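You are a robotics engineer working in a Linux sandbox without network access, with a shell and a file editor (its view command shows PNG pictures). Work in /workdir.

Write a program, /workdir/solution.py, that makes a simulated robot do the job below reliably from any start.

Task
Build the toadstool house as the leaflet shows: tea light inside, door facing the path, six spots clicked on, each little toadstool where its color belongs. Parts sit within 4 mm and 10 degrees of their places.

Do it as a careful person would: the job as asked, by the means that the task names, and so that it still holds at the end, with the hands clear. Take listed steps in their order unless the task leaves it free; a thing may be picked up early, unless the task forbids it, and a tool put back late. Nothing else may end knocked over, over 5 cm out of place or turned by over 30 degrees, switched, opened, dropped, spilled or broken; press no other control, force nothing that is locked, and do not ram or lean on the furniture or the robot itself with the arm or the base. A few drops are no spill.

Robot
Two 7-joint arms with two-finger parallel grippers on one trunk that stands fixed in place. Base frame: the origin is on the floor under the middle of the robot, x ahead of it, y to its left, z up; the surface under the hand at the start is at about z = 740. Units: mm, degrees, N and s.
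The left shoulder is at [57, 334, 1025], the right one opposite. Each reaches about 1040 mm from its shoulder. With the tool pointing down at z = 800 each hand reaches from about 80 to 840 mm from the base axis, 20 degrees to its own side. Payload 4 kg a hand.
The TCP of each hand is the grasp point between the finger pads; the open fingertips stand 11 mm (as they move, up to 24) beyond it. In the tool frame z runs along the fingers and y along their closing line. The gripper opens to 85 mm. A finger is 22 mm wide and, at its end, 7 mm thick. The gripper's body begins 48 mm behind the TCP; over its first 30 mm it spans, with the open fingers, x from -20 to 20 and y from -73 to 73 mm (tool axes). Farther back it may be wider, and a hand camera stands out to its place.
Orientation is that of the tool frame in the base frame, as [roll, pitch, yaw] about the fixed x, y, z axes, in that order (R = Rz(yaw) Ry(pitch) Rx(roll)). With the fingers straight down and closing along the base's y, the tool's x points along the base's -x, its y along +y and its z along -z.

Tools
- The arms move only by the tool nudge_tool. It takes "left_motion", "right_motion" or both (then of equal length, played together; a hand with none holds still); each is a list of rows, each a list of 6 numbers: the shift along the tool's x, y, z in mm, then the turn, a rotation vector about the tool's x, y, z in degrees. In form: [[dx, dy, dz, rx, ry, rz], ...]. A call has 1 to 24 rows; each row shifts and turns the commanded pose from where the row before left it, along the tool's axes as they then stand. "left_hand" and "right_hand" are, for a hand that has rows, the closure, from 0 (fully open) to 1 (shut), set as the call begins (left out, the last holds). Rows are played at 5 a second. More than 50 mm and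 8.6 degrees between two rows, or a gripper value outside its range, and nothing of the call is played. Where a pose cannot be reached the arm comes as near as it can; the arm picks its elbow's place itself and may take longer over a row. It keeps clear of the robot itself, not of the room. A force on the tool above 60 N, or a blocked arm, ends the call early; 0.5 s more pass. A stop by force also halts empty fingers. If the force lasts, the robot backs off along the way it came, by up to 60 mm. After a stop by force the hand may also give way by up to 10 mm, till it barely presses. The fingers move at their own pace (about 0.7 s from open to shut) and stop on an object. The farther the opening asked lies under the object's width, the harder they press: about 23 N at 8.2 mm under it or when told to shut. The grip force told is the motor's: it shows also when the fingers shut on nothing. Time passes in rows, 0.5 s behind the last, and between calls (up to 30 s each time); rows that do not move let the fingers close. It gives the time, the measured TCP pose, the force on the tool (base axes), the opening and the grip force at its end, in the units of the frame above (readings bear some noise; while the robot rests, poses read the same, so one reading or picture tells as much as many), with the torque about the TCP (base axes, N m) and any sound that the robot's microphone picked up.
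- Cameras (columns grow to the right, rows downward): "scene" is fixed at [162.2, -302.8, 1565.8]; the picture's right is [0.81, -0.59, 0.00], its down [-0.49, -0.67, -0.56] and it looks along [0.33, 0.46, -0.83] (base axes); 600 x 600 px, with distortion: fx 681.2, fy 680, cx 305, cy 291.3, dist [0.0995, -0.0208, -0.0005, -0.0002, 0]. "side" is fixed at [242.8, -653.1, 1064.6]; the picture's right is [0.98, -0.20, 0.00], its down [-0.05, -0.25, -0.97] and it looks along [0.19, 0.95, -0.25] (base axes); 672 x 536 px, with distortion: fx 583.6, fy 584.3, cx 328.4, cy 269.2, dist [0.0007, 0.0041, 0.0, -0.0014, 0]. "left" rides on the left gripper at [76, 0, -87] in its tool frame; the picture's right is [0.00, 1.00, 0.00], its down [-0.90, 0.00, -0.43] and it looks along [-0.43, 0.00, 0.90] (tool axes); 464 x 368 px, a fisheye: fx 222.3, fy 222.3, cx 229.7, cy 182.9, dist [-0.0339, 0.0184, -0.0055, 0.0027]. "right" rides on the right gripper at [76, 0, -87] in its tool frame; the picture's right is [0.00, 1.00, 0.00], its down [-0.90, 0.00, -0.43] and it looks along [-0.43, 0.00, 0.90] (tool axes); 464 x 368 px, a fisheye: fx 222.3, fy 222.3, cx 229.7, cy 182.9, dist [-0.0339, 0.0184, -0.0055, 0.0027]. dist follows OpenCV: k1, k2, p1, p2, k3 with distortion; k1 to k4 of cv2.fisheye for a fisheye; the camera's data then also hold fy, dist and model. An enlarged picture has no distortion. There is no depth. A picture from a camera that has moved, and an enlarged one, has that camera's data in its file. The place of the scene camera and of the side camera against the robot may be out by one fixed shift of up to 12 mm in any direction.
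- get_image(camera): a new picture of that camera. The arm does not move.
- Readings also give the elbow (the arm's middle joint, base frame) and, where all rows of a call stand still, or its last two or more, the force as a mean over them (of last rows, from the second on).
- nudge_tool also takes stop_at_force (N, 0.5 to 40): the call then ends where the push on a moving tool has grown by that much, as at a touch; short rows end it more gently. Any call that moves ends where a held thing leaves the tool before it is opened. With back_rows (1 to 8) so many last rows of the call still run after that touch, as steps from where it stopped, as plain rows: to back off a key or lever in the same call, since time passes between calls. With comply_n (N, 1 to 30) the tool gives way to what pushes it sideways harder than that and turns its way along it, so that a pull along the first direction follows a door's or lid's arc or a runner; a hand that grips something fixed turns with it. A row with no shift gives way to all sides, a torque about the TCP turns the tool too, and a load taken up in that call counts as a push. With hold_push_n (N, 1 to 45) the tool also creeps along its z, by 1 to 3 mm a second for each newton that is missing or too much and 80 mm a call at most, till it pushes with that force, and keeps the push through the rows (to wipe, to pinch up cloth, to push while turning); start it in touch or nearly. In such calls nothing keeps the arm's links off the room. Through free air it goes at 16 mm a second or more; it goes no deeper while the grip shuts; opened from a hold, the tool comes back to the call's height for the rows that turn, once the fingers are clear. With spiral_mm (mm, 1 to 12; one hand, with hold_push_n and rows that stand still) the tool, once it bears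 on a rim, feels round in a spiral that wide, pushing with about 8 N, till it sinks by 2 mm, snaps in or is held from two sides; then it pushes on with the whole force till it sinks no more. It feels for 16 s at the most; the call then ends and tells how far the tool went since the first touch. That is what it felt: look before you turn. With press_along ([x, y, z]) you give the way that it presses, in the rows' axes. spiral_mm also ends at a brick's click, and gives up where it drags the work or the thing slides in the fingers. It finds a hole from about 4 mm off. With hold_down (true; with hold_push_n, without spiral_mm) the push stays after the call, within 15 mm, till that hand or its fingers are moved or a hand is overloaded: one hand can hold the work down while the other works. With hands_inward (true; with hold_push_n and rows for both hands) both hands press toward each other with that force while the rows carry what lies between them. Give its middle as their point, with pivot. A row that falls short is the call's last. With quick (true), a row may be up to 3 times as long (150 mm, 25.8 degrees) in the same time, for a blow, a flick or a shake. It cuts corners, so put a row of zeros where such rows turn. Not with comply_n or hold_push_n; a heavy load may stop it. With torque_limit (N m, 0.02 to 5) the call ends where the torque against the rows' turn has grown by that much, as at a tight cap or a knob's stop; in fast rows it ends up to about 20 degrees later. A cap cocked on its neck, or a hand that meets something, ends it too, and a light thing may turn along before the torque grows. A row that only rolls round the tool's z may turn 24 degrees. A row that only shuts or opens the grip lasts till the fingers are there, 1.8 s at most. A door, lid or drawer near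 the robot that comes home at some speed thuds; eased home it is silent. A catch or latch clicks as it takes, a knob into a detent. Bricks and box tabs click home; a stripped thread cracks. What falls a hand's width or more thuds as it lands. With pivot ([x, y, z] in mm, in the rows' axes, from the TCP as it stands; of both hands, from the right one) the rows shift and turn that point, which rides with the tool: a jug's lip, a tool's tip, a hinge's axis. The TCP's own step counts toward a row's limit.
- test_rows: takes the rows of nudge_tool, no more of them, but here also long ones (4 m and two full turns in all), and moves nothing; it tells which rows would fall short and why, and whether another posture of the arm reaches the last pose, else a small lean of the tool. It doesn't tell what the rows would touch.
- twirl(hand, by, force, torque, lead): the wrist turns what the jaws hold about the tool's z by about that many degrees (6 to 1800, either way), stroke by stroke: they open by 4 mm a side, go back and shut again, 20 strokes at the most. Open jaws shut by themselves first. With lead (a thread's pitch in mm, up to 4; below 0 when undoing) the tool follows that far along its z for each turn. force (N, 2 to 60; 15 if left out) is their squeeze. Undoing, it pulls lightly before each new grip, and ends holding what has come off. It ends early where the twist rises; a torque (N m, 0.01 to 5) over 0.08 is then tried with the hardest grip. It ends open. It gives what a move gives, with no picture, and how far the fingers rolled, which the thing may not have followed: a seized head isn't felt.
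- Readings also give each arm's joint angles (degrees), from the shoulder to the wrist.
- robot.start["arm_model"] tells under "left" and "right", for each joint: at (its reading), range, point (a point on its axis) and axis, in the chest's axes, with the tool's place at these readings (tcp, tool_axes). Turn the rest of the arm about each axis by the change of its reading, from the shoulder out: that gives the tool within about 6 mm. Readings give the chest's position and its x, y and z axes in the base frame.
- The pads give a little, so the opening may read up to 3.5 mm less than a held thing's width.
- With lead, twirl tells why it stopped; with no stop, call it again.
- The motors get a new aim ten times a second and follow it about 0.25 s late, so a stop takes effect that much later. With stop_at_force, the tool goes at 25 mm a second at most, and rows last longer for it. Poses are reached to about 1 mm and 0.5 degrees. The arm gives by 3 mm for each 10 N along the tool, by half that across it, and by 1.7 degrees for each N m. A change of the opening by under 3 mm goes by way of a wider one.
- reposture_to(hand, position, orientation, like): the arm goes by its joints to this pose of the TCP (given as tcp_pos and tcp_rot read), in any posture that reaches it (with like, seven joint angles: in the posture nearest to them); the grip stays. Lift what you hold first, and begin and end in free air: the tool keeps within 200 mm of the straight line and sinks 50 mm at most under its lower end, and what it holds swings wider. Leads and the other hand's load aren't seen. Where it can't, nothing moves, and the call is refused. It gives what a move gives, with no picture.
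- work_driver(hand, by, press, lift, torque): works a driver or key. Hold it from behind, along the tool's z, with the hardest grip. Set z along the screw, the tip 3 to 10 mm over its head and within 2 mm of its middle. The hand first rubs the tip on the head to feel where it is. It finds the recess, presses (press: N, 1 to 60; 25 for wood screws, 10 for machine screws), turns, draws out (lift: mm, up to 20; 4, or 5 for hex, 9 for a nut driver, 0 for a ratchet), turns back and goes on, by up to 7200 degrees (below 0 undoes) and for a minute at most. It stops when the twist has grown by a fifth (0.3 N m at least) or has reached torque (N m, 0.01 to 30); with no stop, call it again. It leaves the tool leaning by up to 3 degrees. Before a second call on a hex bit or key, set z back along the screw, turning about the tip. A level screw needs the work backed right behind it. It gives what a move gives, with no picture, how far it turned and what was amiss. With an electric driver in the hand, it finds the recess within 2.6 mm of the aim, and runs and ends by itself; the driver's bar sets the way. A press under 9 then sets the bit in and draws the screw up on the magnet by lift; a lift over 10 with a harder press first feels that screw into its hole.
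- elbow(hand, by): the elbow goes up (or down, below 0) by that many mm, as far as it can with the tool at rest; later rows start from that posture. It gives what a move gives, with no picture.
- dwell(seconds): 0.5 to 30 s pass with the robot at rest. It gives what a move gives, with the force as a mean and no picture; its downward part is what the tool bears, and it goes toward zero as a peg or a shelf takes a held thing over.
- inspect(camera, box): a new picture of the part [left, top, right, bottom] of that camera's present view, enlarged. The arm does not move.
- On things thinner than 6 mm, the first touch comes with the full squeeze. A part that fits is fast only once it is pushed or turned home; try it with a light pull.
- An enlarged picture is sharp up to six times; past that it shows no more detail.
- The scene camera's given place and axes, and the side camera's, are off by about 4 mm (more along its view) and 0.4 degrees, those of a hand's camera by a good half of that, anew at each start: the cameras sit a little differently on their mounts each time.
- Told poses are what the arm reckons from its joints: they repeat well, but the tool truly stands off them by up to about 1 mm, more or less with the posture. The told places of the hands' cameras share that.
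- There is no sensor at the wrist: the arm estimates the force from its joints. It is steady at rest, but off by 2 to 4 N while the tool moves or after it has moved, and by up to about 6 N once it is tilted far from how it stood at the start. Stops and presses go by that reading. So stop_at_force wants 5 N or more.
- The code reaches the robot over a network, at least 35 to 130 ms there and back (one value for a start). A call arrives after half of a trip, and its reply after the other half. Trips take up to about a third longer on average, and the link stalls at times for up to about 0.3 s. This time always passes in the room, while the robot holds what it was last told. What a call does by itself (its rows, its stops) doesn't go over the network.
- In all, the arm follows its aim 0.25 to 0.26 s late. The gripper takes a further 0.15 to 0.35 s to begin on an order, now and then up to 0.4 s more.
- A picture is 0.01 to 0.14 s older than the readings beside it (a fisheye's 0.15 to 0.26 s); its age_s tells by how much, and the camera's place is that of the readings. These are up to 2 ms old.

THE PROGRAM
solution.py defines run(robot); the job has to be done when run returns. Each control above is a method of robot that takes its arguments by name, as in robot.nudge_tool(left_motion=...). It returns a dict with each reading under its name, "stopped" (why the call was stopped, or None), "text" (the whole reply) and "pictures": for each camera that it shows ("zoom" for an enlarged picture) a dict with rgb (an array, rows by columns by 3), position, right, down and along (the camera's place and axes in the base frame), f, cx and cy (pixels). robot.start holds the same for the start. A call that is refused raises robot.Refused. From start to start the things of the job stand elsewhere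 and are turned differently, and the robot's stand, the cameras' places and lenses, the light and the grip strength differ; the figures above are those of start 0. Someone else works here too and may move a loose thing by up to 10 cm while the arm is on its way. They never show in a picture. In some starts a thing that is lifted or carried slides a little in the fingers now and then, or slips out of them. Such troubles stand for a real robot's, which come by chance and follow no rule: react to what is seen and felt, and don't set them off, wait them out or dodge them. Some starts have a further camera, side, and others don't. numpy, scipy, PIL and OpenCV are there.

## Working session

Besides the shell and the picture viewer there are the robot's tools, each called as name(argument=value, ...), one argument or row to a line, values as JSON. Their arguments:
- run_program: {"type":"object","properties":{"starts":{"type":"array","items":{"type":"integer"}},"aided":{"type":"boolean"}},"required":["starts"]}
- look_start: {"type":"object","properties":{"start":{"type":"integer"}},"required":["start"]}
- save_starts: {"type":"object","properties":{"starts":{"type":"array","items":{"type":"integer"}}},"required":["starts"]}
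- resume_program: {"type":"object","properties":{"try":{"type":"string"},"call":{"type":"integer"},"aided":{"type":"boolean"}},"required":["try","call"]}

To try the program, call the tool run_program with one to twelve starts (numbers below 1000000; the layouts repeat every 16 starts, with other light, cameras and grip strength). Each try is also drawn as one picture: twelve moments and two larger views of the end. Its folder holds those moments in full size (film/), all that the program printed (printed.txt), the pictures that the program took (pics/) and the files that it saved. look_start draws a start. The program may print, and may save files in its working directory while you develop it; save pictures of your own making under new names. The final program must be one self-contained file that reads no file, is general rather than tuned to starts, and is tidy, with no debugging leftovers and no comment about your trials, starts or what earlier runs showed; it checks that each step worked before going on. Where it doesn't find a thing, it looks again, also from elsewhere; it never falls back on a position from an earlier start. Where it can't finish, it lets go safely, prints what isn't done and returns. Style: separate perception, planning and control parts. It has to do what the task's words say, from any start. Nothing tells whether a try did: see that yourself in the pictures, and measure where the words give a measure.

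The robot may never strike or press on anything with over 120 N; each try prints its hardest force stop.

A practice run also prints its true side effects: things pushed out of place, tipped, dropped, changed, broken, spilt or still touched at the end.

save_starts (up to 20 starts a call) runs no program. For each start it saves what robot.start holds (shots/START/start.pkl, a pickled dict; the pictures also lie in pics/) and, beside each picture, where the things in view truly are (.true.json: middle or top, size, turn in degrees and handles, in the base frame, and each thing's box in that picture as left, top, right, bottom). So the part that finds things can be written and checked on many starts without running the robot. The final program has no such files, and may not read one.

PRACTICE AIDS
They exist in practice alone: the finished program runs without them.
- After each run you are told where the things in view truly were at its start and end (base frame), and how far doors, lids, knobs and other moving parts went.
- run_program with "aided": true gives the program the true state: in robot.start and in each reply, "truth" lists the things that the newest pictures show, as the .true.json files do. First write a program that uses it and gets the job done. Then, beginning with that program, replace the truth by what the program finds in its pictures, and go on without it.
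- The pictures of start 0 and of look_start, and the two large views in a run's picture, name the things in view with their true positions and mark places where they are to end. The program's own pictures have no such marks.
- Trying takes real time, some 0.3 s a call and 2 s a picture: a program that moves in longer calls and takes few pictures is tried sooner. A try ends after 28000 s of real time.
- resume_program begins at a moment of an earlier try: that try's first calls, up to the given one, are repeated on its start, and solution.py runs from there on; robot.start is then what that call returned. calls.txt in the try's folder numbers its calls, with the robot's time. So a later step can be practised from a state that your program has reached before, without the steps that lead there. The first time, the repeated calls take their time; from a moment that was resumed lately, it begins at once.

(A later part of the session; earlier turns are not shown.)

```bash
cd /workdir; cat src/h_job.py
```

```text
# =============================================================================
# The job
# =============================================================================

# Where a part is tried when it misses its seat: first toward and from the camera, which judges distance worst.
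PROBES = ((0, 0, 0), (0, 0, 0), (1.7, 0, 0), (-1.7, 0, 0), (0, 1.3, 0), (0, -1.3, 0))


class Stuck(Setback):
    """There is nothing to try, as things are known to stand."""


# What a step may end with: the numerical routines too give up where the pictures show too little.
FAILURES = (Setback, ValueError, IndexError, cv2.error)


def close_by(a, b):
    shift, turning = gap_between(a, b)
    return shift < 12 and turning < 20


class Builder:
    """Works through the leaflet, one part at a time."""

    def __init__(self, robot):
        self.world = World(TABLE)
        self.mover = Mover(robot, self.world)
        self.scout = Scout(self.mover, self.world)
        self.steps = leaflet_steps()
        self.in_doubt = True        # whether things may be elsewhere than the world's record has them
        self.pressed = set()        # the steps whose parts have been pressed home
        self.done = {}              # for each step that is done, its part

    def seat_of(self, step):
        return self.world.of(step.onto)[0].frame @ step.seat

    def plan_direct(self, step, thing):
        return plan_direct(self.mover.arms, Obstacles(self.world, thing), thing.kind, thing.frame, self.seat_of(step))

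    def plan_aside(self, step, thing):
        return plan_aside(self.mover.arms, Obstacles(self.world, thing), thing, self.seat_of(step))

    def plan_rescue(self, thing):
        return plan_rescue(self.mover.arms, Obstacles(self.world, thing), thing)

    def feasible(self, thing, planner):
        """The best transfer of which the robot confirms that it is in reach, if any."""
        for _ in range(8):
            transfer = planner(thing)
            if transfer is None:
                return None
            arm, taking, leaving = transfer.arm, transfer.taking, transfer.leaving
            self.mover.make_way(arm)
            if arm.reaches([transfer.hover, taking, transfer.hover, shifted(leaving, Z * HOVER), leaving]):
                return transfer
            if not (arm.twisted and self.mover.untwist(arm)):
                arm.refused.append(leaving if arm.reaches([transfer.hover, taking]) else taking)

    def approach(self, thing, planner):
        """Brings a hand over a part, looks at it there and returns the transfer for it, if any."""
        transfer = self.feasible(thing, planner)
        for _ in range(3):
            if transfer is None:
                break
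            self.mover.travel(transfer.arm, transfer.hover, transfer.opening)
            if not self.scout.locate(transfer.arm, thing):
                raise Setback(f"the {thing.kind.name} is not where it was")
            earlier, transfer = transfer, self.feasible(thing, planner)
            if transfer and transfer.arm is earlier.arm and close_by(transfer.taking, earlier.taking):
                break
        return transfer

    def take(self, thing, transfer):
        """Grips a part, checks by the opening that it is between the pads and lifts it free."""
        arm, grasp, hand = transfer.arm, transfer.grasp, transfer.taking
        if not close_by(arm.aim, transfer.hover):
            self.mover.travel(arm, transfer.hover, transfer.opening)
        arm.follow([transfer.hover, shifted(hand, transfer.retreat)], transfer.opening, 15)
        if not arm.feel_to(hand) or gap_between(arm.hand, hand)[0] < 2.5:
            arm.set_fingers(0)
        if not max(1.2, grasp.width - 4) < arm.width < grasp.width + 3:
            self.let_go(arm, max(transfer.opening, arm.width + 4), transfer.retreat)
            arm.refused.append(hand)
            raise Setback(f"the fingers did not get hold of the {thing.kind.name}")
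        miss = apply(inverse(arm.hand) @ transfer.start, grasp.centre) - apply(inverse(grasp.hand), grasp.centre)
        self.world.things.remove(thing)
        in_hand = shifted(inverse(grasp.hand), miss * (1, 0, 1))
        arm.load = Load(thing, grasp, in_hand, in_hand)
        if any(arm.feel_to(shifted(arm.aim, shift), 15) for shift in way_out(self.world, thing, transfer.lift)):
            arm.feel_to(hand)
            self.let_go(arm, transfer.opening, transfer.retreat)
            arm.refused.append(hand)
            raise Setback(f"the {thing.kind.name} does not come free")

    @staticmethod
    def let_go(arm, opening, retreat=None):
        arm.load = None
        arm.set_fingers(opening)
        arm.withdraw(retreat)

    def set_down(self, arm, goal=None):
        """Leaves the load on the table: in that pose if given and the grip allows, else as best it can."""
        load, kind = arm.load, arm.load.thing.kind
        for _ in range(3):
            if goal is None or load.slid:
                goal, load.slid = plan_put_away(arm, Obstacles(self.world)), False
            self.mover.travel(arm, self.mover.cleared(arm, shifted(goal @ inverse(load.in_hand), Z * 15)))
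            self.scout.sight_load(arm)
            if not load.slid:
                break
        hand = goal @ inverse(load.in_hand)
        arm.follow([shifted(hand, Z * (arm.aim[2, 3] - hand[2, 3]))])
        arm.feel_to(shifted(hand, -Z * 4), 6, 3)
        self.let_go(arm, arm.width + 7)
        self.world.things.append(Thing(kind, grounded(kind, goal, TABLE), rest_of(kind, goal), load.thing.quality))

    def press_home(self, arm, step, goal):
        """Lowers the load into its seat; returns whether it went all the way."""
        ready = shifted(goal, Z * (step.kind.entry + 5))
        arm.follow([ready])
        arm.sounds = ""
        for force in (TOUCH, 14):
            arm.feel_to(shifted(goal, -Z * (2.5 + 0.3 * force)), force, 3)
            if "snap" in arm.sounds if step.clicks else arm.hand[2, 3] - goal[2, 3] < 2.3:
                self.pressed.add(step)
                return True
        arm.feel_to(ready, 15)
        return False

    def insert(self, step, transfer):
        """Carries the load to its seat, lines it up by sight, lowers it in and checks that it sits.

        Returns False if the part wants a new grip; it may then still be in the hand.
        """
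        arm, load, kind, anchor = transfer.arm, transfer.arm.load, step.kind, self.world.of(step.onto)[0]
        seat, release = inverse(anchor.frame) @ transfer.goal, transfer.release
        mouth = transfer.goal[:3, 3] + Z * kind.entry
        self.mover.travel(arm, self.scout.vantage(arm, anchor, mouth, transfer.goal @ inverse(load.in_hand)))
        seen = self.scout.sight_anchor(arm, anchor, mouth, 1.5)
        if seen is None:
            raise Setback(f"the {anchor.kind.name} is not where it was")
        offsets = list(PROBES)
        for _ in range(len(PROBES) + 4):
            if not offsets or not self.scout.sight_load(arm):
                return False
            if load.slid:
                leaving = plan_leaving(arm, Obstacles(self.world), equivalents(kind, anchor.frame @ seat))
                if leaving is None:
                    return False
                seat, release, load.slid = inverse(anchor.frame) @ leaving[0], leaving[1], False
            ready = shifted(seen @ seat @ inverse(load.in_hand), Z * (kind.entry + 5))
            if max(gap_between(arm.aim, ready)) > 3:
                self.mover.travel(arm, ready)
                continue
            again = self.scout.sight_anchor(arm, anchor, mouth, 0.5)
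            seen = seen if again is None else again
            aside = turn(Z * yaw_of(ready)) @ offsets.pop(0)
            if self.press_home(arm, step, shifted(seen @ seat @ inverse(load.in_hand), aside)):
                self.let_go(arm, release)
                return self.confirm(arm, step, anchor.frame @ seat)
        return False

    def confirm(self, arm, step, seat):
        """Checks that a part sits after it has been let go; if not, finds out where it is."""
        if "pop" in arm.sounds:
            self.pressed.discard(step)
        elif (seen := self.scout.sight_seated(arm, step.kind, seat)) is not None:
            self.record(step, seen)
            return True
        if self.scout.examine(step.kind, seat[:2, 3], 15) is None:
            raise Lost(step.kind, seat[:2, 3], "is not in its place")
        return self.adopt(step)

    def adopt(self, step):
        """Counts a step as done if its part is seen to sit in its seat; a spot must have been pressed on."""
        for thing in self.world.loose(step.kind):
            if sits_at(step.kind, thing.frame, self.seat_of(step)) and (step in self.pressed or not step.clicks):
                self.world.things.remove(thing)
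                self.record(step, thing.frame)
                return True
        return False

    def record(self, step, seen):
        """Notes a step as done; its part has the play to sit a little turned."""
        seat = self.seat_of(step)
        self.done[step] = Thing(step.kind, seat @ flat_pose(0, 0, 0, spin_between(step.kind, seat, seen)), built=True)
        self.world.things.append(self.done[step])

    def move_aside(self, thing, planner):
        transfer = self.approach(thing, planner)
        if transfer:
            self.take(thing, transfer)
            self.set_down(transfer.arm, transfer.goal)
        return transfer is not None

    def make_room(self, thing):
        """Moves away a loose part that stands too near for the fingers."""
        def planner(other):
            obstacles = Obstacles(self.world, other)
            return plan_set_down(self.mover.arms, obstacles, other, other.rest, other.middle, lambda goal: True, 60)

        return any(self.move_aside(other, planner) for other in self.world.neighbours(thing))

    def build(self, step):
        """Does one step: in one go if it can, else after setting a part down more handily."""
        for _ in range(7):
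            if self.adopt(step):
                return
            things = sorted(self.world.loose(step.kind), key=lambda thing: -thing.quality)
            if not things:
                raise Stuck(f"no {step.kind.name} is in sight")
            plans = [self.plan_direct(step, thing) for thing in things]
            thing = things[np.argmin([plan.cost - 100 * min(thing.quality, 0.75) if plan else np.inf
                                      for thing, plan in zip(things, plans)])]
            transfer = self.approach(thing, functools.partial(self.plan_direct, step))
            if transfer:
                self.take(thing, transfer)
                if self.insert(step, transfer):
                    return
                self.empty_hands()
            elif self.move_aside(thing, functools.partial(self.plan_aside, step)):
                continue
            elif not thing.examined:
                if not self.scout.reexamine(thing):
                    raise Setback(f"the {step.kind.name} is not where it was")
            elif not (self.move_aside(thing, self.plan_rescue) or self.make_room(thing)):
                break
        raise Stuck(f"no way was found to put in the {step.kind.name}")

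    def empty_hands(self):
        for arm in self.mover.arms:
            if arm.load:
                self.set_down(arm)

    def attempt(self, step):
        """Tries a step, taking stock after each setback; returns whether it got done."""
        patience = 6
        self.mover.forget_refusals()
        while patience > 0:
            try:
                self.empty_hands()
                if self.in_doubt:
                    self.scout.take_stock()
                    self.in_doubt = False
                self.build(step)
                return True
            except FAILURES as setback:
                print(f"Setback: {setback}.")
                patience, self.in_doubt = patience - 1, True
                if isinstance(setback, Lost):
                    self.world.lost_at[setback.kind] = setback.place
                if isinstance(setback, OutOfReach):
                    setback.arm.refused.append(setback.goal)
                if isinstance(setback, Stuck):
                    patience -= 2
                    self.mover.forget_refusals()
        return False

    def clear_away(self):
        """Leaves the hands empty and away from the work."""
        for _ in range(3):
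            try:
                self.empty_hands()
                for arm in self.mover.arms:
                    self.mover.park(arm)
                return
            except FAILURES as setback:
                print(f"Setback: {setback}.")

    def review(self):
        """Looks over the house once more and takes back the steps whose parts have come off."""
        covered = (TEA_LIGHT, WALL, WINDOW, DOOR, ROOF)
        showing = {thing: step for step, thing in self.done.items() if step.kind not in covered}
        try:
            self.empty_hands()
            strays = self.scout.strays(showing) if showing else []
        except FAILURES as setback:
            print(f"Setback: {setback}.")
            return
        for thing in strays:
            print(f"Setback: the {thing.kind.name} is no longer in its place.")
            self.world.things.remove(self.done.pop(showing[thing]))
            self.world.lost_at[thing.kind], self.in_doubt = thing.middle[:2], True

    def undone(self):
        return [step for step in self.steps if step not in self.done]

    def work(self):
        """Takes the steps in their order; once the roof is on, one that fails is put off till the end."""
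        for last_round in (False, True):
            for step in self.undone():
                if not self.attempt(step) and not any(roof.built for roof in self.world.of(ROOF)):
                    break
            if not last_round:
                self.review()
        self.clear_away()
        names = [step.kind.name for step in self.undone()]
        print("Not done: " + ", ".join(names) if names else "The house is built.")


def run(robot):
    Builder(robot).work()
```

```bash
cd /workdir; cat src/g_scout.py
```

```text
# =============================================================================
# Looking around: where the cameras go, and what is made of their pictures
# =============================================================================

TABLE = 740.0
SWEEP = {"right": (-270, -120, 30), "left": (480, 330, 180)}
SWEEP_XS = (370, 560, 750)
ROUND_TRIP = ((-140, 5, 0), (-70, 5, 20), (0, 5, 0), (0, 32, 0), (70, 5, -20), (140, 5, 0), (140, 30, 0))


def levelled(frame, like):
    return flat_pose(*frame[:2, 3], like[2, 3], yaw_of(frame))


class Scout:
    """Keeps the world's record true, with the cameras on the hands."""

    def __init__(self, mover, world):
        self.mover, self.world = mover, world
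        self.surveyed = False

    def views_from(self, arm, hands, point, radius):
        """Pictures of a point from those of the poses that are in reach."""
        views = []
        for hand in hands:
            if hand is not None:
                with contextlib.suppress(OutOfReach):
                    self.mover.travel(arm, self.mover.cleared(arm, hand), FULL_OPENING)
                    views.append(arm.look(point, radius))
        return views

    def sweep(self):
        """Pictures of the whole table."""
        views = []
        for arm in self.mover.arms[::-1]:
            for row, y in enumerate(SWEEP[arm.side]):
                for x in SWEEP_XS[::-1 if row % 2 else 1]:
                    point = np.array([x, y, TABLE + 5])
                    views += self.views_from(arm, [viewpoint(arm, point, 315, (0,), off_axis=12)], point, 135)
        return views

    def calibrate(self, arm):
        """Looks at the nearer plate from all sides to learn how the camera sits on the hand."""
        plate = min(self.world.things, key=lambda thing: np.linalg.norm(thing.middle[:2] - arm.shoulder[:2]))
        outward = np.degrees(np.arctan2(*(plate.middle - arm.shoulder)[1::-1]))
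        hands = [viewpoint(arm, plate.middle, 245, (outward + heading,), (lean, lean + 12), sideways, 22)
                 for heading, lean, sideways in ROUND_TRIP]
        views = self.views_from(arm, hands, plate.middle, 125)
        if len(views) < 3:
            raise Setback(f"the {arm.side} camera could not be taken round the {plate.kind.name}")
        told = arm.lens.mount
        frame, support = calibrate(arm.lens, views, plate.kind.shape, plate.frame)
        if support < 0.55:
            arm.lens.mount = told
            raise Setback(f"the {arm.side} camera's views of the {plate.kind.name} disagree")
        plate.frame = levelled(frame, flat_pose(0, 0, TABLE))

    def take_stock(self):
        """Looks over the whole table and records where everything is."""
        views = self.sweep()
        if self.surveyed:
            self.resurvey(views)
        else:
            self.survey(views)
            self.surveyed = True

    def survey(self, views):
        """Finds the base and the rack, calibrates the cameras on them and then finds the parts."""
        self.world.things.clear()
        for arm in self.mover.arms:
            arm.lens.learn_table([view for view in views if view.lens is arm.lens])
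        for kind in (BASE, RACK):
            self.world.search(views, kind, FOUND)
        if not self.world.of(BASE):
            raise Setback("the garden base is not in sight")
        self.world.of(BASE)[0].built = True
        self.world.map_clutter(views)
        for arm in self.mover.arms:
            self.calibrate(arm)
        self.find_parts(views)

    def refind_base(self, views):
        """The base may have been moved, and a fallen part may cover much of it."""
        world, base = self.world, self.world.of(BASE)[0]
        seen = world.refined(views_of(views, base.middle), base, (1, 1), world.bodies(base.middle, 80, base))
        rivals = [world.identify(views, BASE, base.middle[:2], 8, base)]
        if max(seen.quality, rivals[0].quality) < FOUND:
            bare = World(world.table)
            bare.search(views, BASE, 0)
            rivals += bare.things
        seen = max([seen, *rivals], key=lambda thing: thing.quality + 0.04 * (thing is seen))
        if seen.quality < 0.2:
            raise Setback("the garden base is not in sight")
        world.move(base, levelled(seen.frame, base.frame))

    def resurvey(self, views):
        """Checks the record against new pictures and searches them for what is no longer in its place."""
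        world = self.world
        self.refind_base(views)
        doubtful = []
        for thing in [thing for thing in world.things if not thing.built]:
            seen = world.refined(views_of(views, thing.middle), thing, (1, 2), world.bodies(thing.middle, 80, thing))
            world.things.remove(thing)
            if seen.quality > (CERTAIN if thing.kind in PARTS else FOUND):
                world.things.append(seen)
            elif seen.quality > 0.3:
                doubtful.append(thing)
        world.search(views, RACK, FOUND)
        self.find_parts(views, doubtful)

    def find_parts(self, views, doubtful=()):
        """Searches the pictures for the parts, then looks from close by wherever a missing one may be."""
        world = self.world
        world.map_clutter(views)
        for kind in PARTS:
            world.search(views, kind, CERTAIN)
        world.map_clutter(views)
        for kind in PARTS:
            near = 20 + 0.6 * kind.shape.radius
            places = [(thing.middle[:2], near) for thing in doubtful if thing.kind is kind]
            places += [(xy, near) for xy in world.search(views, kind, CERTAIN)[:8]]
            if kind in world.lost_at:
                places.insert(2, (world.lost_at[kind], 65))
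            empty = []
            for xy, reach in places:
                if world.missing(kind) and all(np.linalg.norm(xy - other) + reach > 1.6 * near for other in empty):
                    empty += [] if self.examine(kind, xy, reach) else [xy]
        world.map_clutter(views)

    def views_round(self, xy, radius):
        """Pictures of a place from four sides."""
        point = np.array([*xy, TABLE + 20 + 0.7 * Obstacles(self.world).height_at(xy)])
        arm = min(self.mover.arms, key=lambda arm: np.linalg.norm(arm.shoulder[:2] - xy))
        outward = np.degrees(np.arctan2(*(point - arm.shoulder)[1::-1]))
        hands = [viewpoint(arm, point, 150 + radius, outward + heading * np.array([1, 0.8]), off_axis=33)
                 for heading in (-130, -45, 45, 130)]
        return self.views_from(arm, hands, point, radius)

    def examine(self, kind, xy, reach):
        """Looks at a place from all sides and records such a part if one is there, however it lies."""
        world, views = self.world, self.views_round(xy, reach + kind.shape.radius + 8)
        thing = world.recognise(views, kind, xy, reach) if views else None
        if thing is None or thing.quality < FOUND or not world.is_new(thing):
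            return None
        thing.examined = True
        world.things.append(thing)
        world.carve(views)
        return thing

    def reexamine(self, thing):
        """Corrects a loose part's pose by looking from all sides; returns whether it is there."""
        self.world.things.remove(thing)
        seen = self.examine(thing.kind, thing.middle[:2], 20)
        if seen:
            vars(thing).update(vars(seen))
            self.world.things[self.world.things.index(seen)] = thing
        return seen is not None

    def locate(self, arm, thing):
        """Corrects a loose part's pose from where the hand is, or else from all sides; returns whether it is there."""
        views = [arm.look(thing.middle, thing.kind.shape.radius + 22)]
        others = self.world.bodies(thing.middle, 80, thing)
        seen = self.world.refined(views, thing, (0.7, 1) if thing.examined else (2, 4), others)
        sure = thing.examined and seen.quality > CERTAIN
        if not sure:
            seen = ranked(views, [seen, self.world.identify(views, thing.kind, thing.middle[:2], 10, thing)], others)[0]
        if sure or seen.quality > (0.9 if seen.rest else thing.kind.sure):
            thing.frame, thing.rest, thing.quality = seen.frame, seen.rest, seen.quality
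            return True
        return thing.examined or self.reexamine(thing)

    def strays(self, things):
        """Those of the built parts that are no longer seen in their places."""
        world = self.world
        views = self.views_round(world.of(BASE)[0].middle[:2], 150)
        return [thing for thing in things
                if world.refined(views, thing, (1, 2), world.bodies(thing.middle, 80, thing)).quality < 0.45]

    def vantage(self, arm, anchor, seat, goal):
        """A pose near the goal from which the camera sees the seat's surroundings past the load."""
        near = apply(anchor.frame, anchor.kind.shape.patches[0])
        near = near[np.argsort(np.linalg.norm(near - seat, axis=1))[:60]]
        kind, options = arm.load.thing.kind, []
        for back in (0, 25, 50, 80, 110):
            hand = self.mover.cleared(arm, shifted(goal, Z * (kind.entry + 22) - back * unit(goal[:3, 0] * (1, 1, 0))))
            screens = [(hand_shape(round(arm.width)), hand), (kind.shape, hand @ arm.load.in_hand)]
            share = 1 - hidden(apply(hand, arm.lens.mount[:3, 3]), near, screens).mean()
            options.append((100 * min(share, 0.7) - 0.1 * back - 0.1 * reach_cost(arm.shoulder, hand), hand))
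        return max(options, key=lambda option: option[0])[1]

    def sight_anchor(self, arm, anchor, seat, doubt):
        """The pose of what a part goes onto, as this arm sees it around the seat."""
        view = arm.look(seat, 55)
        if arm.load:
            view.screens.append((arm.load.thing.kind.shape, view.hand @ arm.load.in_hand))
        others = self.world.bodies(seat, 80, anchor)
        fit = fit_edges([view], anchor.kind.shape, anchor.frame, (doubt, doubt, 0.5, 0.15, 0.15, 0.8 * doubt),
                        pose(at=seat), others)
        if fit.support < 0.43 or fit.samples < 80:
            return None
        self.world.move(anchor, levelled(fit.frame, anchor.frame))
        return fit.frame

    @staticmethod
    def sight_load(arm):
        """Corrects the pose of the held part in the hand; returns whether it could be made out."""
        load, hand = arm.load, arm.hand
        kind, frame = load.thing.kind, hand @ load.expected
        fit = fit_held(arm.look(apply(frame, kind.shape.middle), kind.shape.radius + 9), kind, frame, load.grasp.centre)
        if fit.support < FOUND:
            return False
        load.in_hand = inverse(hand) @ fit.frame
        shift, turning = gap_between(*[frame @ pose(at=load.grasp.centre) for frame in (load.expected, load.in_hand)])
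        if shift > 1.8 or turning > 3.5:
            load.expected, load.slid = load.in_hand, True
        return True

    def sight_seated(self, arm, kind, seat):
        """The pose of a part that has been let go, if it sits at its seat."""
        views = [arm.look(apply(seat, kind.shape.middle), kind.shape.radius + 15)]
        fit = fit_edges(views, kind.shape, seat, (1.2, 1.2, 1.2, 2, 2, 2.2), others=self.world.bodies(seat[:3, 3], 80))
        return fit.frame if fit.support > 0.55 and sits_at(kind, fit.frame, seat) else None
```

```bash
cd /workdir; cat src/e_plan.py
```

```text
# =============================================================================
# Planning: reach, room, grasps and paths
# =============================================================================

UPPER_ARM, FOREARM, WRIST_TO_TCP = 421.0, 314.0, 309.5
DOWN = np.diag([1.0, -1.0, -1.0])       # fingers down, the camera on the far side


def orientation(heading, lean=(0, 0)):
    """The hand with its camera side toward the heading, then leant by a level rotation vector."""
    return turn((*lean, 0)) @ turn(Z * heading) @ DOWN


def heading_and_lean(frame):
    lean = turn_vector(turn_onto(-Z, frame[:3, 2]))
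    return yaw_of(turn(-lean) @ frame[:3, :3]), lean[:2]


def posture(shoulder, hands):
    """With the elbow up: the distance from shoulder to wrist, the wrist's bend and its roll."""
    along, camera_side = hands[..., :3, 2], hands[..., :3, 0]
    to_wrist = hands[..., :3, 3] - WRIST_TO_TCP * along - shoulder
    distance = np.linalg.norm(to_wrist, axis=-1, keepdims=True)
    line = to_wrist / distance
    ahead = (UPPER_ARM ** 2 - FOREARM ** 2 + distance ** 2) / (2 * distance)
    elbow = ahead * line + np.sqrt((UPPER_ARM ** 2 - ahead ** 2).clip(0)) * unit(Z - line * line[..., 2:])
    forearm = unit(to_wrist - elbow)
    outer = unit(forearm - along * np.sum(forearm * along, -1, keepdims=True))
    side = np.where(np.sum(outer * np.cross(along, np.cross(line, Z)), -1) > 0, -1, 1)
    outer = outer * side[..., None]
    roll = np.arctan2(-np.sum(np.cross(outer, camera_side) * along, -1), np.sum(outer * camera_side, -1))
    return distance[..., 0], side * angle_between(forearm, along), np.degrees(roll)


def reach_cost(shoulder, hands):
    """How awkward these poses are for an arm; infinite where it cannot take them."""
    distance, bend, roll = posture(shoulder, hands)
    wrist = hands[..., :3, 3] - WRIST_TO_TCP * hands[..., :3, 2]
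    cost = (0.2 * (distance - 660).clip(0) + 0.1 * (380 - distance).clip(0) + 0.25 * (22 - bend).clip(0)
            + 0.02 * np.abs(roll) + 0.2 * (np.abs(roll) - 115).clip(0)
            + 0.03 * (-np.sign(shoulder[1]) * wrist[..., 1]).clip(0))
    able = (distance < 724) & (distance > 230) & (np.abs(bend) < 108) & (np.abs(roll) < 160) & (wrist[..., 0] > 170)
    return np.where(able, cost, np.inf)


def straight_path(shoulder, start, goal, mm=40.0, degrees=8.0):
    """Poses along a straight line; the hand turns the way that keeps its roll in range."""
    def unwound(hand):
        heading, lean = heading_and_lean(hand)
        outward = hand[:3, 3] - WRIST_TO_TCP * hand[:3, 2] - shoulder
        expected = np.degrees(np.arctan2(outward[1], outward[0])) + posture(shoulder, hand)[2]
        return np.r_[hand[:3, 3], expected + wrap(heading - expected), lean]

    first, last = unwound(start), unwound(goal)
    if np.linalg.norm(turn_vector(inverse(start) @ goal)) < 15:
        last[3] = first[3] + wrap(last[3] - first[3])
    change = last - first
    turning = np.hypot(change[3], np.linalg.norm(change[4:]))
    steps = int(max(np.linalg.norm(change[:3]) / mm, turning / degrees)) + 1
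    return [pose(orientation(v[3], v[4:]), v[:3]) for v in np.linspace(first, last, steps + 1)]


@functools.lru_cache(128)
def hand_points(opening, widest):
    """Points that cover the hand, and how much room each wants under it."""
    points, room = [], []
    for box in hand_boxes(opening, widest):
        pad = box[2][1] > fingertip(opening) - 10
        spacing = 3 if pad else 6 if box[2][1] > -70 else 12
        axes = [np.linspace(low, high, int((high - low) / spacing) + 2) for low, high in box]
        grid = np.stack(np.meshgrid(*axes, indexing="ij"), -1)
        shell = np.ones(grid.shape[:3], bool)
        shell[1:-1, 1:-1, 1:-1] = False
        points.append(grid[shell])
        room.append(np.full(shell.sum(), 1.1 if pad else 4.0))
    return np.vstack(points), np.concatenate(room)


def lowest(hands, points):
    """For each pose the height of the lowest of the points (hand frame)."""
    return (points @ hands[:, 2, :3].T).min(0) + hands[:, 2, 3]


class Obstacles:
    """The height of everything on the table, mm by mm, grown sideways by three margins."""
    MARGINS = (1, 3, 8)

    def __init__(self, world, without=None):
        self.table, self.edge, self.clutter = world.table, world.edge, world.clutter
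        self.bodies = world.bodies(without=without)
        self.limit = np.array(self.clutter.shape) * int(MAP_STEP) - 1
        self.roof = next((thing.frame for thing in world.of(ROOF) if thing.built), None)
        unbuilt = [kind for kind in PARTS if sum(thing.built for thing in world.of(kind)) < kind.count]
        tallest = max((kind.shape.corners[:, 2].max() for kind in unbuilt), default=0)
        self.cruise = world.table + tallest + 8         # over any loose part, wherever it has been put
        self.layers = self.layers_of(self.bodies)

    def layers_of(self, bodies):
        heights = np.kron(self.clutter + self.table, np.ones((int(MAP_STEP),) * 2)).astype(np.float32)
        for shape, frame in bodies:
            points = apply(frame, shape.skin).astype(np.float32)
            np.maximum.at(heights, self.cells(points), points[:, 2])
        return {margin: cv2.dilate(heights, cv2.getStructuringElement(cv2.MORPH_ELLIPSE, (2 * margin + 1,) * 2))
                for margin in self.MARGINS}

    def layers_under_roof(self):
        return self.layers_of([body for body in self.bodies if body[1][2, 3] < self.roof[2, 3] - 1])

    def cells(self, points):
        cells = np.clip((points[..., :2] - FIELD[0] + 0.5).astype(int), 0, self.limit)
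        return cells[..., 0], cells[..., 1]

    def height_at(self, xy):
        return np.clip(self.layers[8][self.cells(xy)] - self.table, 0, 100)

    def lift_needed(self, hands, points, room, margin, eaves=False):
        """By how much each pose must rise for the points (hand frame) to have their room.

        With eaves, the space under the roof's brim counts as free.
        """
        placed = points @ np.swapaxes(hands[..., :3, :3], -1, -2) + hands[..., None, :3, 3]
        cells, z = self.cells(placed), placed[..., 2]
        tops = self.layers[margin][cells]
        if eaves and self.roof is not None:
            tops = np.where(z < self.roof[2, 3] + 3.5, self.layers_under_roof[margin][cells], tops)
        return np.max(tops + room - z, axis=-1)

    def free_places(self, radius):
        """Places on the bare table, 20 mm apart, and the room around each."""
        room = ndimage.distance_transform_edt(np.pad(np.abs(self.layers[1][::4, ::4] - self.table) < 0.5, 1))
        room = 4 * room[1:-1:5, 1:-1:5]
        cells = np.argwhere(room > radius)
        return FIELD[0] + 20.0 * cells, room[tuple(cells.T)]

    def path(self, shoulder, start, goal, points, loaded):
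        """A way for the hand and its load (points in the hand's frame).

        An empty hand keeps above the loose parts, wherever they may have been put.  A load keeps
        low and goes round rather than over, lest it fall far.
        """
        straight = np.array(straight_path(shoulder, start, goal, 12, 4))
        if loaded:
            straight[1:-1, 2, 3] = min(start[2, 3], goal[2, 3])
        hands = self.raised(straight, points, self.table if loaded else self.cruise)
        if loaded and hands[:, 2, 3].max() > max(start[2, 3], goal[2, 3]) + 15:
            across = unit(np.cross(Z, goal[:3, 3] - start[:3, 3]))
            bows = [map(shifted, straight, np.outer(np.sin(np.linspace(0, np.pi, len(straight))), depth * across))
                    for depth in (-240, -180, -120, -60, 60, 120, 180, 240)]
            ways = [hands, *[self.raised(np.array(paced([*bow], 12, 4)), points, self.table) for bow in bows]]
            hands = min(ways, key=lambda way: self.hazard(shoulder, way, points))
        return [start, hands[0], *hands, hands[-1], goal]

    def raised(self, hands, points, least):
        """A row of poses lifted, in one rise and one descent, over the obstacles and over a least height."""
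        from_ends = np.minimum(*[np.linalg.norm(hands[:, :2, 3] - end[:2, 3], axis=1) for end in hands[[0, -1]]])
        lifts = np.maximum(self.lift_needed(hands, points, 12, 8), (least - lowest(hands, points)) * (from_ends > 20))
        heights = np.maximum(hands[:, 2, 3], ndimage.maximum_filter1d(hands[:, 2, 3] + lifts, 5))
        result = hands.copy()
        result[:, 2, 3] = np.minimum(np.maximum.accumulate(heights), np.maximum.accumulate(heights[::-1])[::-1])
        return result

    def hazard(self, shoulder, hands, points):
        """What speaks against a way for a load: its length, its height, the table's edge and the arm's reach."""
        places = hands[:, :3, 3]
        risks = (1 + ((lowest(hands, points) - self.table) / 45) ** 2
                 + ((self.edge + 120 - places[:, 0]).clip(0) / 25) ** 2 + reach_cost(shoulder, hands) / 5)
        return np.sum(risks * (np.linalg.norm(np.gradient(places[:, :2], axis=0), axis=1) + 1))


@dataclass
class Grasp:
    hand: np.ndarray            # the hand's pose in the part's frame
    centre: np.ndarray          # the point between the pads, in the part's frame
    width: float
    cost: float = 0.0


@functools.lru_cache(None)
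def grasps_of(kind):
    """A part's grips with every tilt, depth and offset of the hand."""
    result = []
    foot = kind.shape.corners[kind.shape.corners[:, 2] < 0.1]
    tilts = [0, *[sign * tilt for tilt in (10, 20, *range(30, 181, 15)) for sign in (1, -1)]]
    for grip, tilt, flip in itertools.product(kind.grips, tilts, (1, -1)):
        if not grip.tilts[0] <= tilt <= grip.tilts[1] or flip < 0 and kind.symmetry % 2 == 0:
            continue
        rotation = turn(grip.across * tilt) @ np.c_[np.cross(Z, flip * grip.across), flip * grip.across, -Z]
        depths = {*(grip.depth * np.array([1, 0.75, 0.5, 0.3])), min(grip.depth, 2.2)}
        for aside, depth in itertools.product((0, 5, -5, 8, -8), depths):
            hand = pose(rotation, grip.centre - rotation @ (aside, 0, fingertip(grip.width) - depth))
            blind = kind.entry >= 10 and hidden(apply(hand, CAMERA_AT), foot, [(kind.shape, pose())]).mean() > 0.88
            shallow = 1 - depth / grip.depth
            cost = grip.cost + 0.28 * aside ** 2 + 30 * shallow ** 2 + 8 * shallow + 20 * blind
            result.append(Grasp(hand, np.array(grip.centre), grip.width, cost))
    return result


def pinches(shape, rotation):
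    """Wherever a hand so turned (part's frame) can close on a part with the pads bearing opposite each other."""
    local = shape.skin[::len(shape.skin) // 2500 + 1] @ rotation
    low, high, middle = local.min(0), local.max(0), shape.middle @ rotation
    tips = np.array(list(itertools.product(np.arange(low[0] - 6, high[0] + 6, 3.0),
                                           np.arange(low[2] + 2, min(high[2], low[2] + 36), 1.3))))
    between = (np.abs(local[:, 0] - tips[:, :1]) < 11) & (local[:, 2] < tips[:, 1:])
    contacts = []
    for side in (1, -1):
        outward = np.where(between, side * local[:, 1].astype(np.float32), np.float32(-99))
        touching = (outward > outward.max(1, keepdims=True) - 0.3).astype(np.float32)
        contacts.append(touching @ local.astype(np.float32) / touching.sum(1, keepdims=True))
    centres, spans = np.mean(contacts, 0), contacts[0] - contacts[1]
    widths, askew = spans[:, 1] + 0.3, angle_between(spans, Y)
    depths = tips[:, 1] - np.maximum(contacts[0][:, 2], contacts[1][:, 2])
    aside = np.maximum(*[np.abs(contact[:, 0] - tips[:, 0]) for contact in contacts])
    costs = 100 / depths.clip(1) + 0.28 * aside ** 2 + askew + 0.5 * np.linalg.norm(centres - middle, axis=1)
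    firm = between.any(1) & (depths > 2) & (aside < 9) & (askew < 17) & (widths > 4) & (widths < FULL_OPENING - 6)
    return [Grasp(pose(rotation, rotation @ (tips[k, 0], centres[k, 1], tips[k, 1] - fingertip(widths[k]))),
                  rotation @ centres[k], round(widths[k]), costs[k]) for k in np.flatnonzero(firm)]


def equivalents(kind, frame):
    """The poses in which a part looks the same as in this one."""
    return np.array([frame @ flat_pose(0, 0, 0, 360 * k / kind.symmetry) for k in range(kind.symmetry)])


@dataclass
class Transfer:
    """One arm takes a part from one pose to another with one grasp."""
    arm: object
    grasp: Grasp
    start: np.ndarray           # the part's poses, turned to suit the grasp
    goal: np.ndarray            # None: wherever it can be left
    opening: float              # of the fingers, on the way down and on letting go
    release: float
    retreat: np.ndarray         # the straight way by which the hand comes to the part and takes it off
    cost: float

    @property
    def taking(self):
        return self.start @ self.grasp.hand

    @property
    def hover(self):
        return shifted(self.taking, self.retreat + Z * (HOVER - RETREAT))

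    @property
    def lift(self):
        """The shift that frees the part."""
        return self.retreat if self.goal is None else LIFT * unit(self.retreat)

    @property
    def leaving(self):
        return self.taking if self.goal is None else self.goal @ self.grasp.hand


# Ever tighter ways for the fingers: extra opening, margin to the sides, mm by which they may graze, cost.
TAKING = ((16, 8, 0, 0), (16, 3, 0, 3), (9, 3, 0, 8), (8, 1, 0, 22), (5, 1, 0, 35), (5, 1, 1.3, 50))
LEAVING = ((6, 8, 0, 0), (6, 3, 0, 3), (5, 1, 0, 14), (5, 1, 1.3, 35))
HOVER, RETREAT, LIFT, DRAW = 60.0, 35.0, 15.0, 60.0


def upward_retreat(hand):
    """The shift that takes a hand up along the faces of its pads."""
    return RETREAT * unit(Z - hand[:3, 1] * hand[2, 1])


def pose_costs(arm, hands, per_degree):
    """What speaks against an arm's gripping in these poses, whatever stands around."""
    tilt, skew = angle_between(hands[:, :3, 2], -Z), np.abs(hands[:, 2, 1])
    raised = hands.copy()
    raised[:, 2, 3] += HOVER + 20
    cost = per_degree * tilt + 0.004 * tilt ** 2 + 40 * skew + np.maximum(reach_cost(arm.shoulder, hands),
                                                                          reach_cost(arm.shoulder, raised))
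    for refused in arm.refused:
        cost[(np.linalg.norm(hands[:, :3, 3] - refused[:3, 3], axis=1) < 40)
             & (np.einsum("nij,ij->n", hands[:, :3, :3], refused[:3, :3]) > 2.9)] = np.inf
    return np.where((tilt < 68) & (skew < 0.6), cost, np.inf)


def room_costs(obstacles, hands, wanted, width, choices, eaves=False):
    """For each wanted pose the cost of the best opening that has room there, and that opening."""
    costs, openings, wanted = np.full(len(hands), np.inf), np.zeros(len(hands)), wanted.copy()
    for extra, margin, grazing, cost in choices[::-1]:
        if width + extra > FULL_OPENING or not wanted.any():
            break
        points, room = hand_points(width, width + extra)
        wanted[wanted] = obstacles.lift_needed(hands[wanted], points, room, margin, eaves) <= grazing
        costs[wanted], openings[wanted] = cost, width + extra
    return costs, openings


def plan_transfer(arms, obstacles, kind, frame, goals, limit=260.0):
    """The cheapest way to take a part from its pose to one of the goals, or None."""
    starts, options, by_rotation = equivalents(kind, frame), [], {}
    for arm, grasp in itertools.product(arms, grasps_of(kind)):
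        key = arm, grasp.hand[:3, :3].tobytes(), grasp.width
        if key not in by_rotation:
            picks = starts @ grasp.hand
            swing = np.degrees(Rotation.from_matrix(arm.hand[:3, :3].T @ picks[:, :3, :3]).magnitude())
            by_rotation[key] = (pose_costs(arm, picks, 0.15) + 0.02 * swing + (5 if arm.parked else 0),
                                pose_costs(arm, goals @ grasp.hand, 0.3))
        taking, leaving = by_rotation[key]
        options.append((grasp.cost + taking.min() + leaving.min(), arm, grasp, taking, leaving))
    best = None
    for bound, arm, grasp, taking, leaving in sorted(options, key=lambda option: option[0]):
        if bound >= limit:
            break
        picks, places = starts @ grasp.hand, goals @ grasp.hand
        room, openings = room_costs(obstacles, picks, taking - taking.min() < limit - bound, grasp.width, TAKING)
        taking = grasp.cost + taking + room
        room, releases = room_costs(obstacles, places, taking.min() + leaving < limit, grasp.width, LEAVING)
        total = taking[:, None] + leaving + room + 0.02 * angle_between(picks[:, None, :3, 0], places[None, :, :3, 0])
        i, j = np.unravel_index(total.argmin(), total.shape)
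        if total[i, j] < limit:
            best = Transfer(arm, grasp, starts[i], goals[j], openings[i], releases[j], upward_retreat(picks[i]),
                            total[i, j])
            limit = best.cost - 2 - 0.03 * best.cost
    return best


def plan_rescue(arms, obstacles, thing):
    """Any way at all to draw an awkwardly lying part out along the fingers, or None."""
    shape, frame = thing.body
    axes = sorted(frame[:3, :3].T, key=lambda axis: abs(axis[2]))
    heading = np.degrees(np.arctan2(*(frame[:2, 2] if lean_of(frame) > 30 else axes[0][:2])[::-1]))
    closings = axes + [turn(Z * (heading + more)) @ turn(Y * skew) @ X for more in range(0, 180, 15)
                       for skew in (0, 18, -18)]
    lodged = max(obstacles.lift_needed(frame, shape.skin, 0, 1, True), 0)
    options = []
    for closing, tilt in itertools.product(closings, (0, 15, -15, 30, -30, 45, -45, 58, -58)):
        along = turn(closing * tilt) @ unit(closing * closing[2] - Z)
        passing = np.array([shifted(frame, -along * way) for way in np.linspace(4, DRAW, 12)])
        if abs(closing[2]) > 0.6 or obstacles.lift_needed(passing, shape.patches[0], 0, 1, True).max() > lodged:
            continue
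        grasps = pinches(shape, frame[:3, :3].T @ np.c_[np.cross(closing, along), closing, along])
        grasps += [replace(grasp, hand=grasp.hand @ flat_pose(0, 0, 0, 180)) for grasp in grasps]
        for arm in arms if grasps else ():
            costs = pose_costs(arm, frame @ np.array([grasp.hand for grasp in grasps]), 0.15)
            options += [(grasp.cost + cost, arm, grasp) for grasp, cost in zip(grasps, costs) if np.isfinite(cost)]
    best, limit = None, np.inf
    for bound, arm, grasp in sorted(options, key=lambda option: option[0]):
        if bound >= limit:
            break
        hand = frame @ grasp.hand
        (room,), (opening,) = room_costs(obstacles, hand[None], np.array([True]), grasp.width, TAKING, True)
        if bound + room < limit:
            best = Transfer(arm, grasp, frame, None, opening, opening, -DRAW * hand[:3, 2], bound + room)
            limit = best.cost - 5
    return best


def way_out(world, thing, lift):
    """The shifts that free a part: first from under any loose part that overhangs it, then the lift."""
    skin = apply(thing.frame, thing.kind.shape.skin[::5])
    points = np.vstack([np.zeros(3), *[apply(other.frame, other.kind.shape.skin) for other in world.neighbours(thing)]])
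    overhead = cKDTree(points[points[:, 2] > skin[:, 2].max(), :2])
    for way in range(0, 14, 2):
        shifts = [way * turn(Z * heading) @ X for heading in range(0, 360, 30)]
        gaps = [overhead.query((skin + shift)[:, :2])[0].min() for shift in shifts]
        if max(gaps) > 3.5:
            return [shifts[np.argmax(gaps)] + 2 * Z, lift] if way else [lift]
    return [lift]


def resting_poses(kind, rest, xy, floor):
    return np.array([resting_pose(kind, rest, xy, floor, yaw) for yaw in range(0, 360, 15)])


def plan_set_down(arms, obstacles, thing, rest, toward, handy, apart=0.0, drop=0.0):
    """A transfer to a free place on the table on the way toward a point, where the part will lie so and be handy."""
    kind = thing.kind
    places, room = obstacles.free_places(kind.shape.radius + 16)
    away = np.linalg.norm(places - thing.middle[:2], axis=1)
    merit = np.minimum(room, 80) - 0.04 * away - 1000 * (away < apart)
    for end in (thing.middle, toward):
        arm = min(arms, key=lambda arm: np.linalg.norm(arm.shoulder[:2] - end[:2]))
        distance = np.linalg.norm(places - arm.shoulder[:2], axis=1)
        merit -= 0.3 * (distance - 600).clip(0) + 0.2 * (420 - distance).clip(0)
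    plans = []
    for _ in range(min(3, len(places))):
        place = places[merit.argmax()]
        merit[np.linalg.norm(places - place, axis=1) < 70] -= 1000
        goals = resting_poses(kind, rest, place, obstacles.table + drop)
        while len(goals) and (plan := plan_transfer(arms, obstacles, kind, thing.frame, goals)):
            if handy(plan.goal):
                plans.append(plan)
                break
            goals = goals[[turn_apart(kind, goal, plan.goal) > 35 for goal in goals]]
        if plans and plans[-1].cost < 60:
            break
    return min(plans, key=lambda plan: plan.cost, default=None)


def plan_direct(arms, obstacles, kind, frame, seat, limit=110.0):
    return plan_transfer(arms, obstacles, kind, frame, equivalents(kind, seat), limit)


def plan_aside(arms, obstacles, thing, seat):
    """A transfer to the table, into a pose from which the part can be put in or be set more upright.

    Where the fingertips would meet the table first, a squat part is let go from a little above it.
    """
    kind = thing.kind
    drops = (0, 4, 8) if kind.squat else (0,)

    def handy(goal):
        better = (resting_poses(kind, rest, goal[:2, 3], obstacles.table + drops[-1])
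                  for rest in range(rest_of(kind, goal)))
        goal = grounded(kind, goal, obstacles.table)
        return (plan_direct(arms, obstacles, kind, goal, seat, 102)
                or any(plan_transfer(arms, obstacles, kind, goal, goals, 220) for goals in better))

    for rest in range(thing.rest + 1):
        plans = [plan_set_down(arms, obstacles, thing, rest, seat[:3, 3], handy, drop=drop) for drop in drops]
        if any(plans):
            return plans[np.argmin([plan.cost + 3 * drop if plan else np.inf for plan, drop in zip(plans, drops)])]
    return None


def plan_leaving(arm, obstacles, goals):
    """For a load that has slid: the best of the goals and the opening to leave it with, or None."""
    hands = goals @ inverse(arm.load.in_hand)
    costs = pose_costs(arm, hands, 0.3) + [0.05 * gap_between(hand, arm.hand)[1] for hand in hands]
    room, releases = room_costs(obstacles, hands, np.isfinite(costs), round(arm.width), LEAVING)
    best = np.argmin(costs + room)
    return (goals[best], releases[best]) if np.isfinite(costs[best] + room[best]) else None


def plan_put_away(arm, obstacles):
    """A pose at a free place near by in which the arm can leave its load: at rest if it can, else as it hangs."""
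    load, kind = arm.load, arm.load.thing.kind
    places, room = obstacles.free_places(kind.shape.radius + 16)
    merit = np.minimum(room, 70) - 0.1 * np.linalg.norm(places - arm.hand[:2, 3], axis=1)
    merit -= 0.3 * (np.linalg.norm(places - arm.shoulder[:2], axis=1) - 600).clip(0)
    ways = [(turn(rest), 40 if any(rest) else 0) for rest in kind.rests] + [((arm.hand @ load.in_hand)[:3, :3], 110)]
    options = []
    for place, (rotation, penalty) in itertools.product(places[np.argsort(-merit)[:24:4]], ways):
        goals = np.array([standing_pose(kind.shape, rotation, place, obstacles.table, yaw)
                          for yaw in range(0, 360, 30)])
        if penalty == 40:
            goals = np.vstack([equivalents(kind, goal) for goal in goals])
        hands = goals @ inverse(load.in_hand)
        costs = pose_costs(arm, hands, 0.3) + penalty
        for k in np.argsort(costs)[:6]:
            lift = obstacles.lift_needed(hands[k], *hand_points(round(arm.width), round(arm.width) + 6), 3)
            options.append((costs[k] + 12 * max(lift, 0), goals[k]))
    return min(options, key=lambda option: option[0])[1]


def viewpoint(arm, point, distance, headings, leans=(0, 10, 20, 30, 40), sideways=0, off_axis=15):
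    """A pose in reach from which the hand's camera looks down on a point, or None."""
    outward = unit(np.r_[point[:2] - arm.shoulder[:2], 0])
    sight = distance * np.array([-np.sin(np.radians(off_axis)), 0, np.cos(np.radians(off_axis))])
    hands, costs = [], []
    for lean, (k, heading) in itertools.product(leans, enumerate(headings)):
        rotation = orientation(heading, (lean * np.cross(outward, Z) + sideways * outward)[:2])
        hands.append(pose(rotation, point - rotation @ (arm.lens.mount[:3, 3] + sight)))
        costs.append(reach_cost(arm.shoulder, hands[-1]) + 1.5 * lean + 3 * k)
    return hands[np.argmin(costs)] if np.isfinite(min(costs)) else None
```

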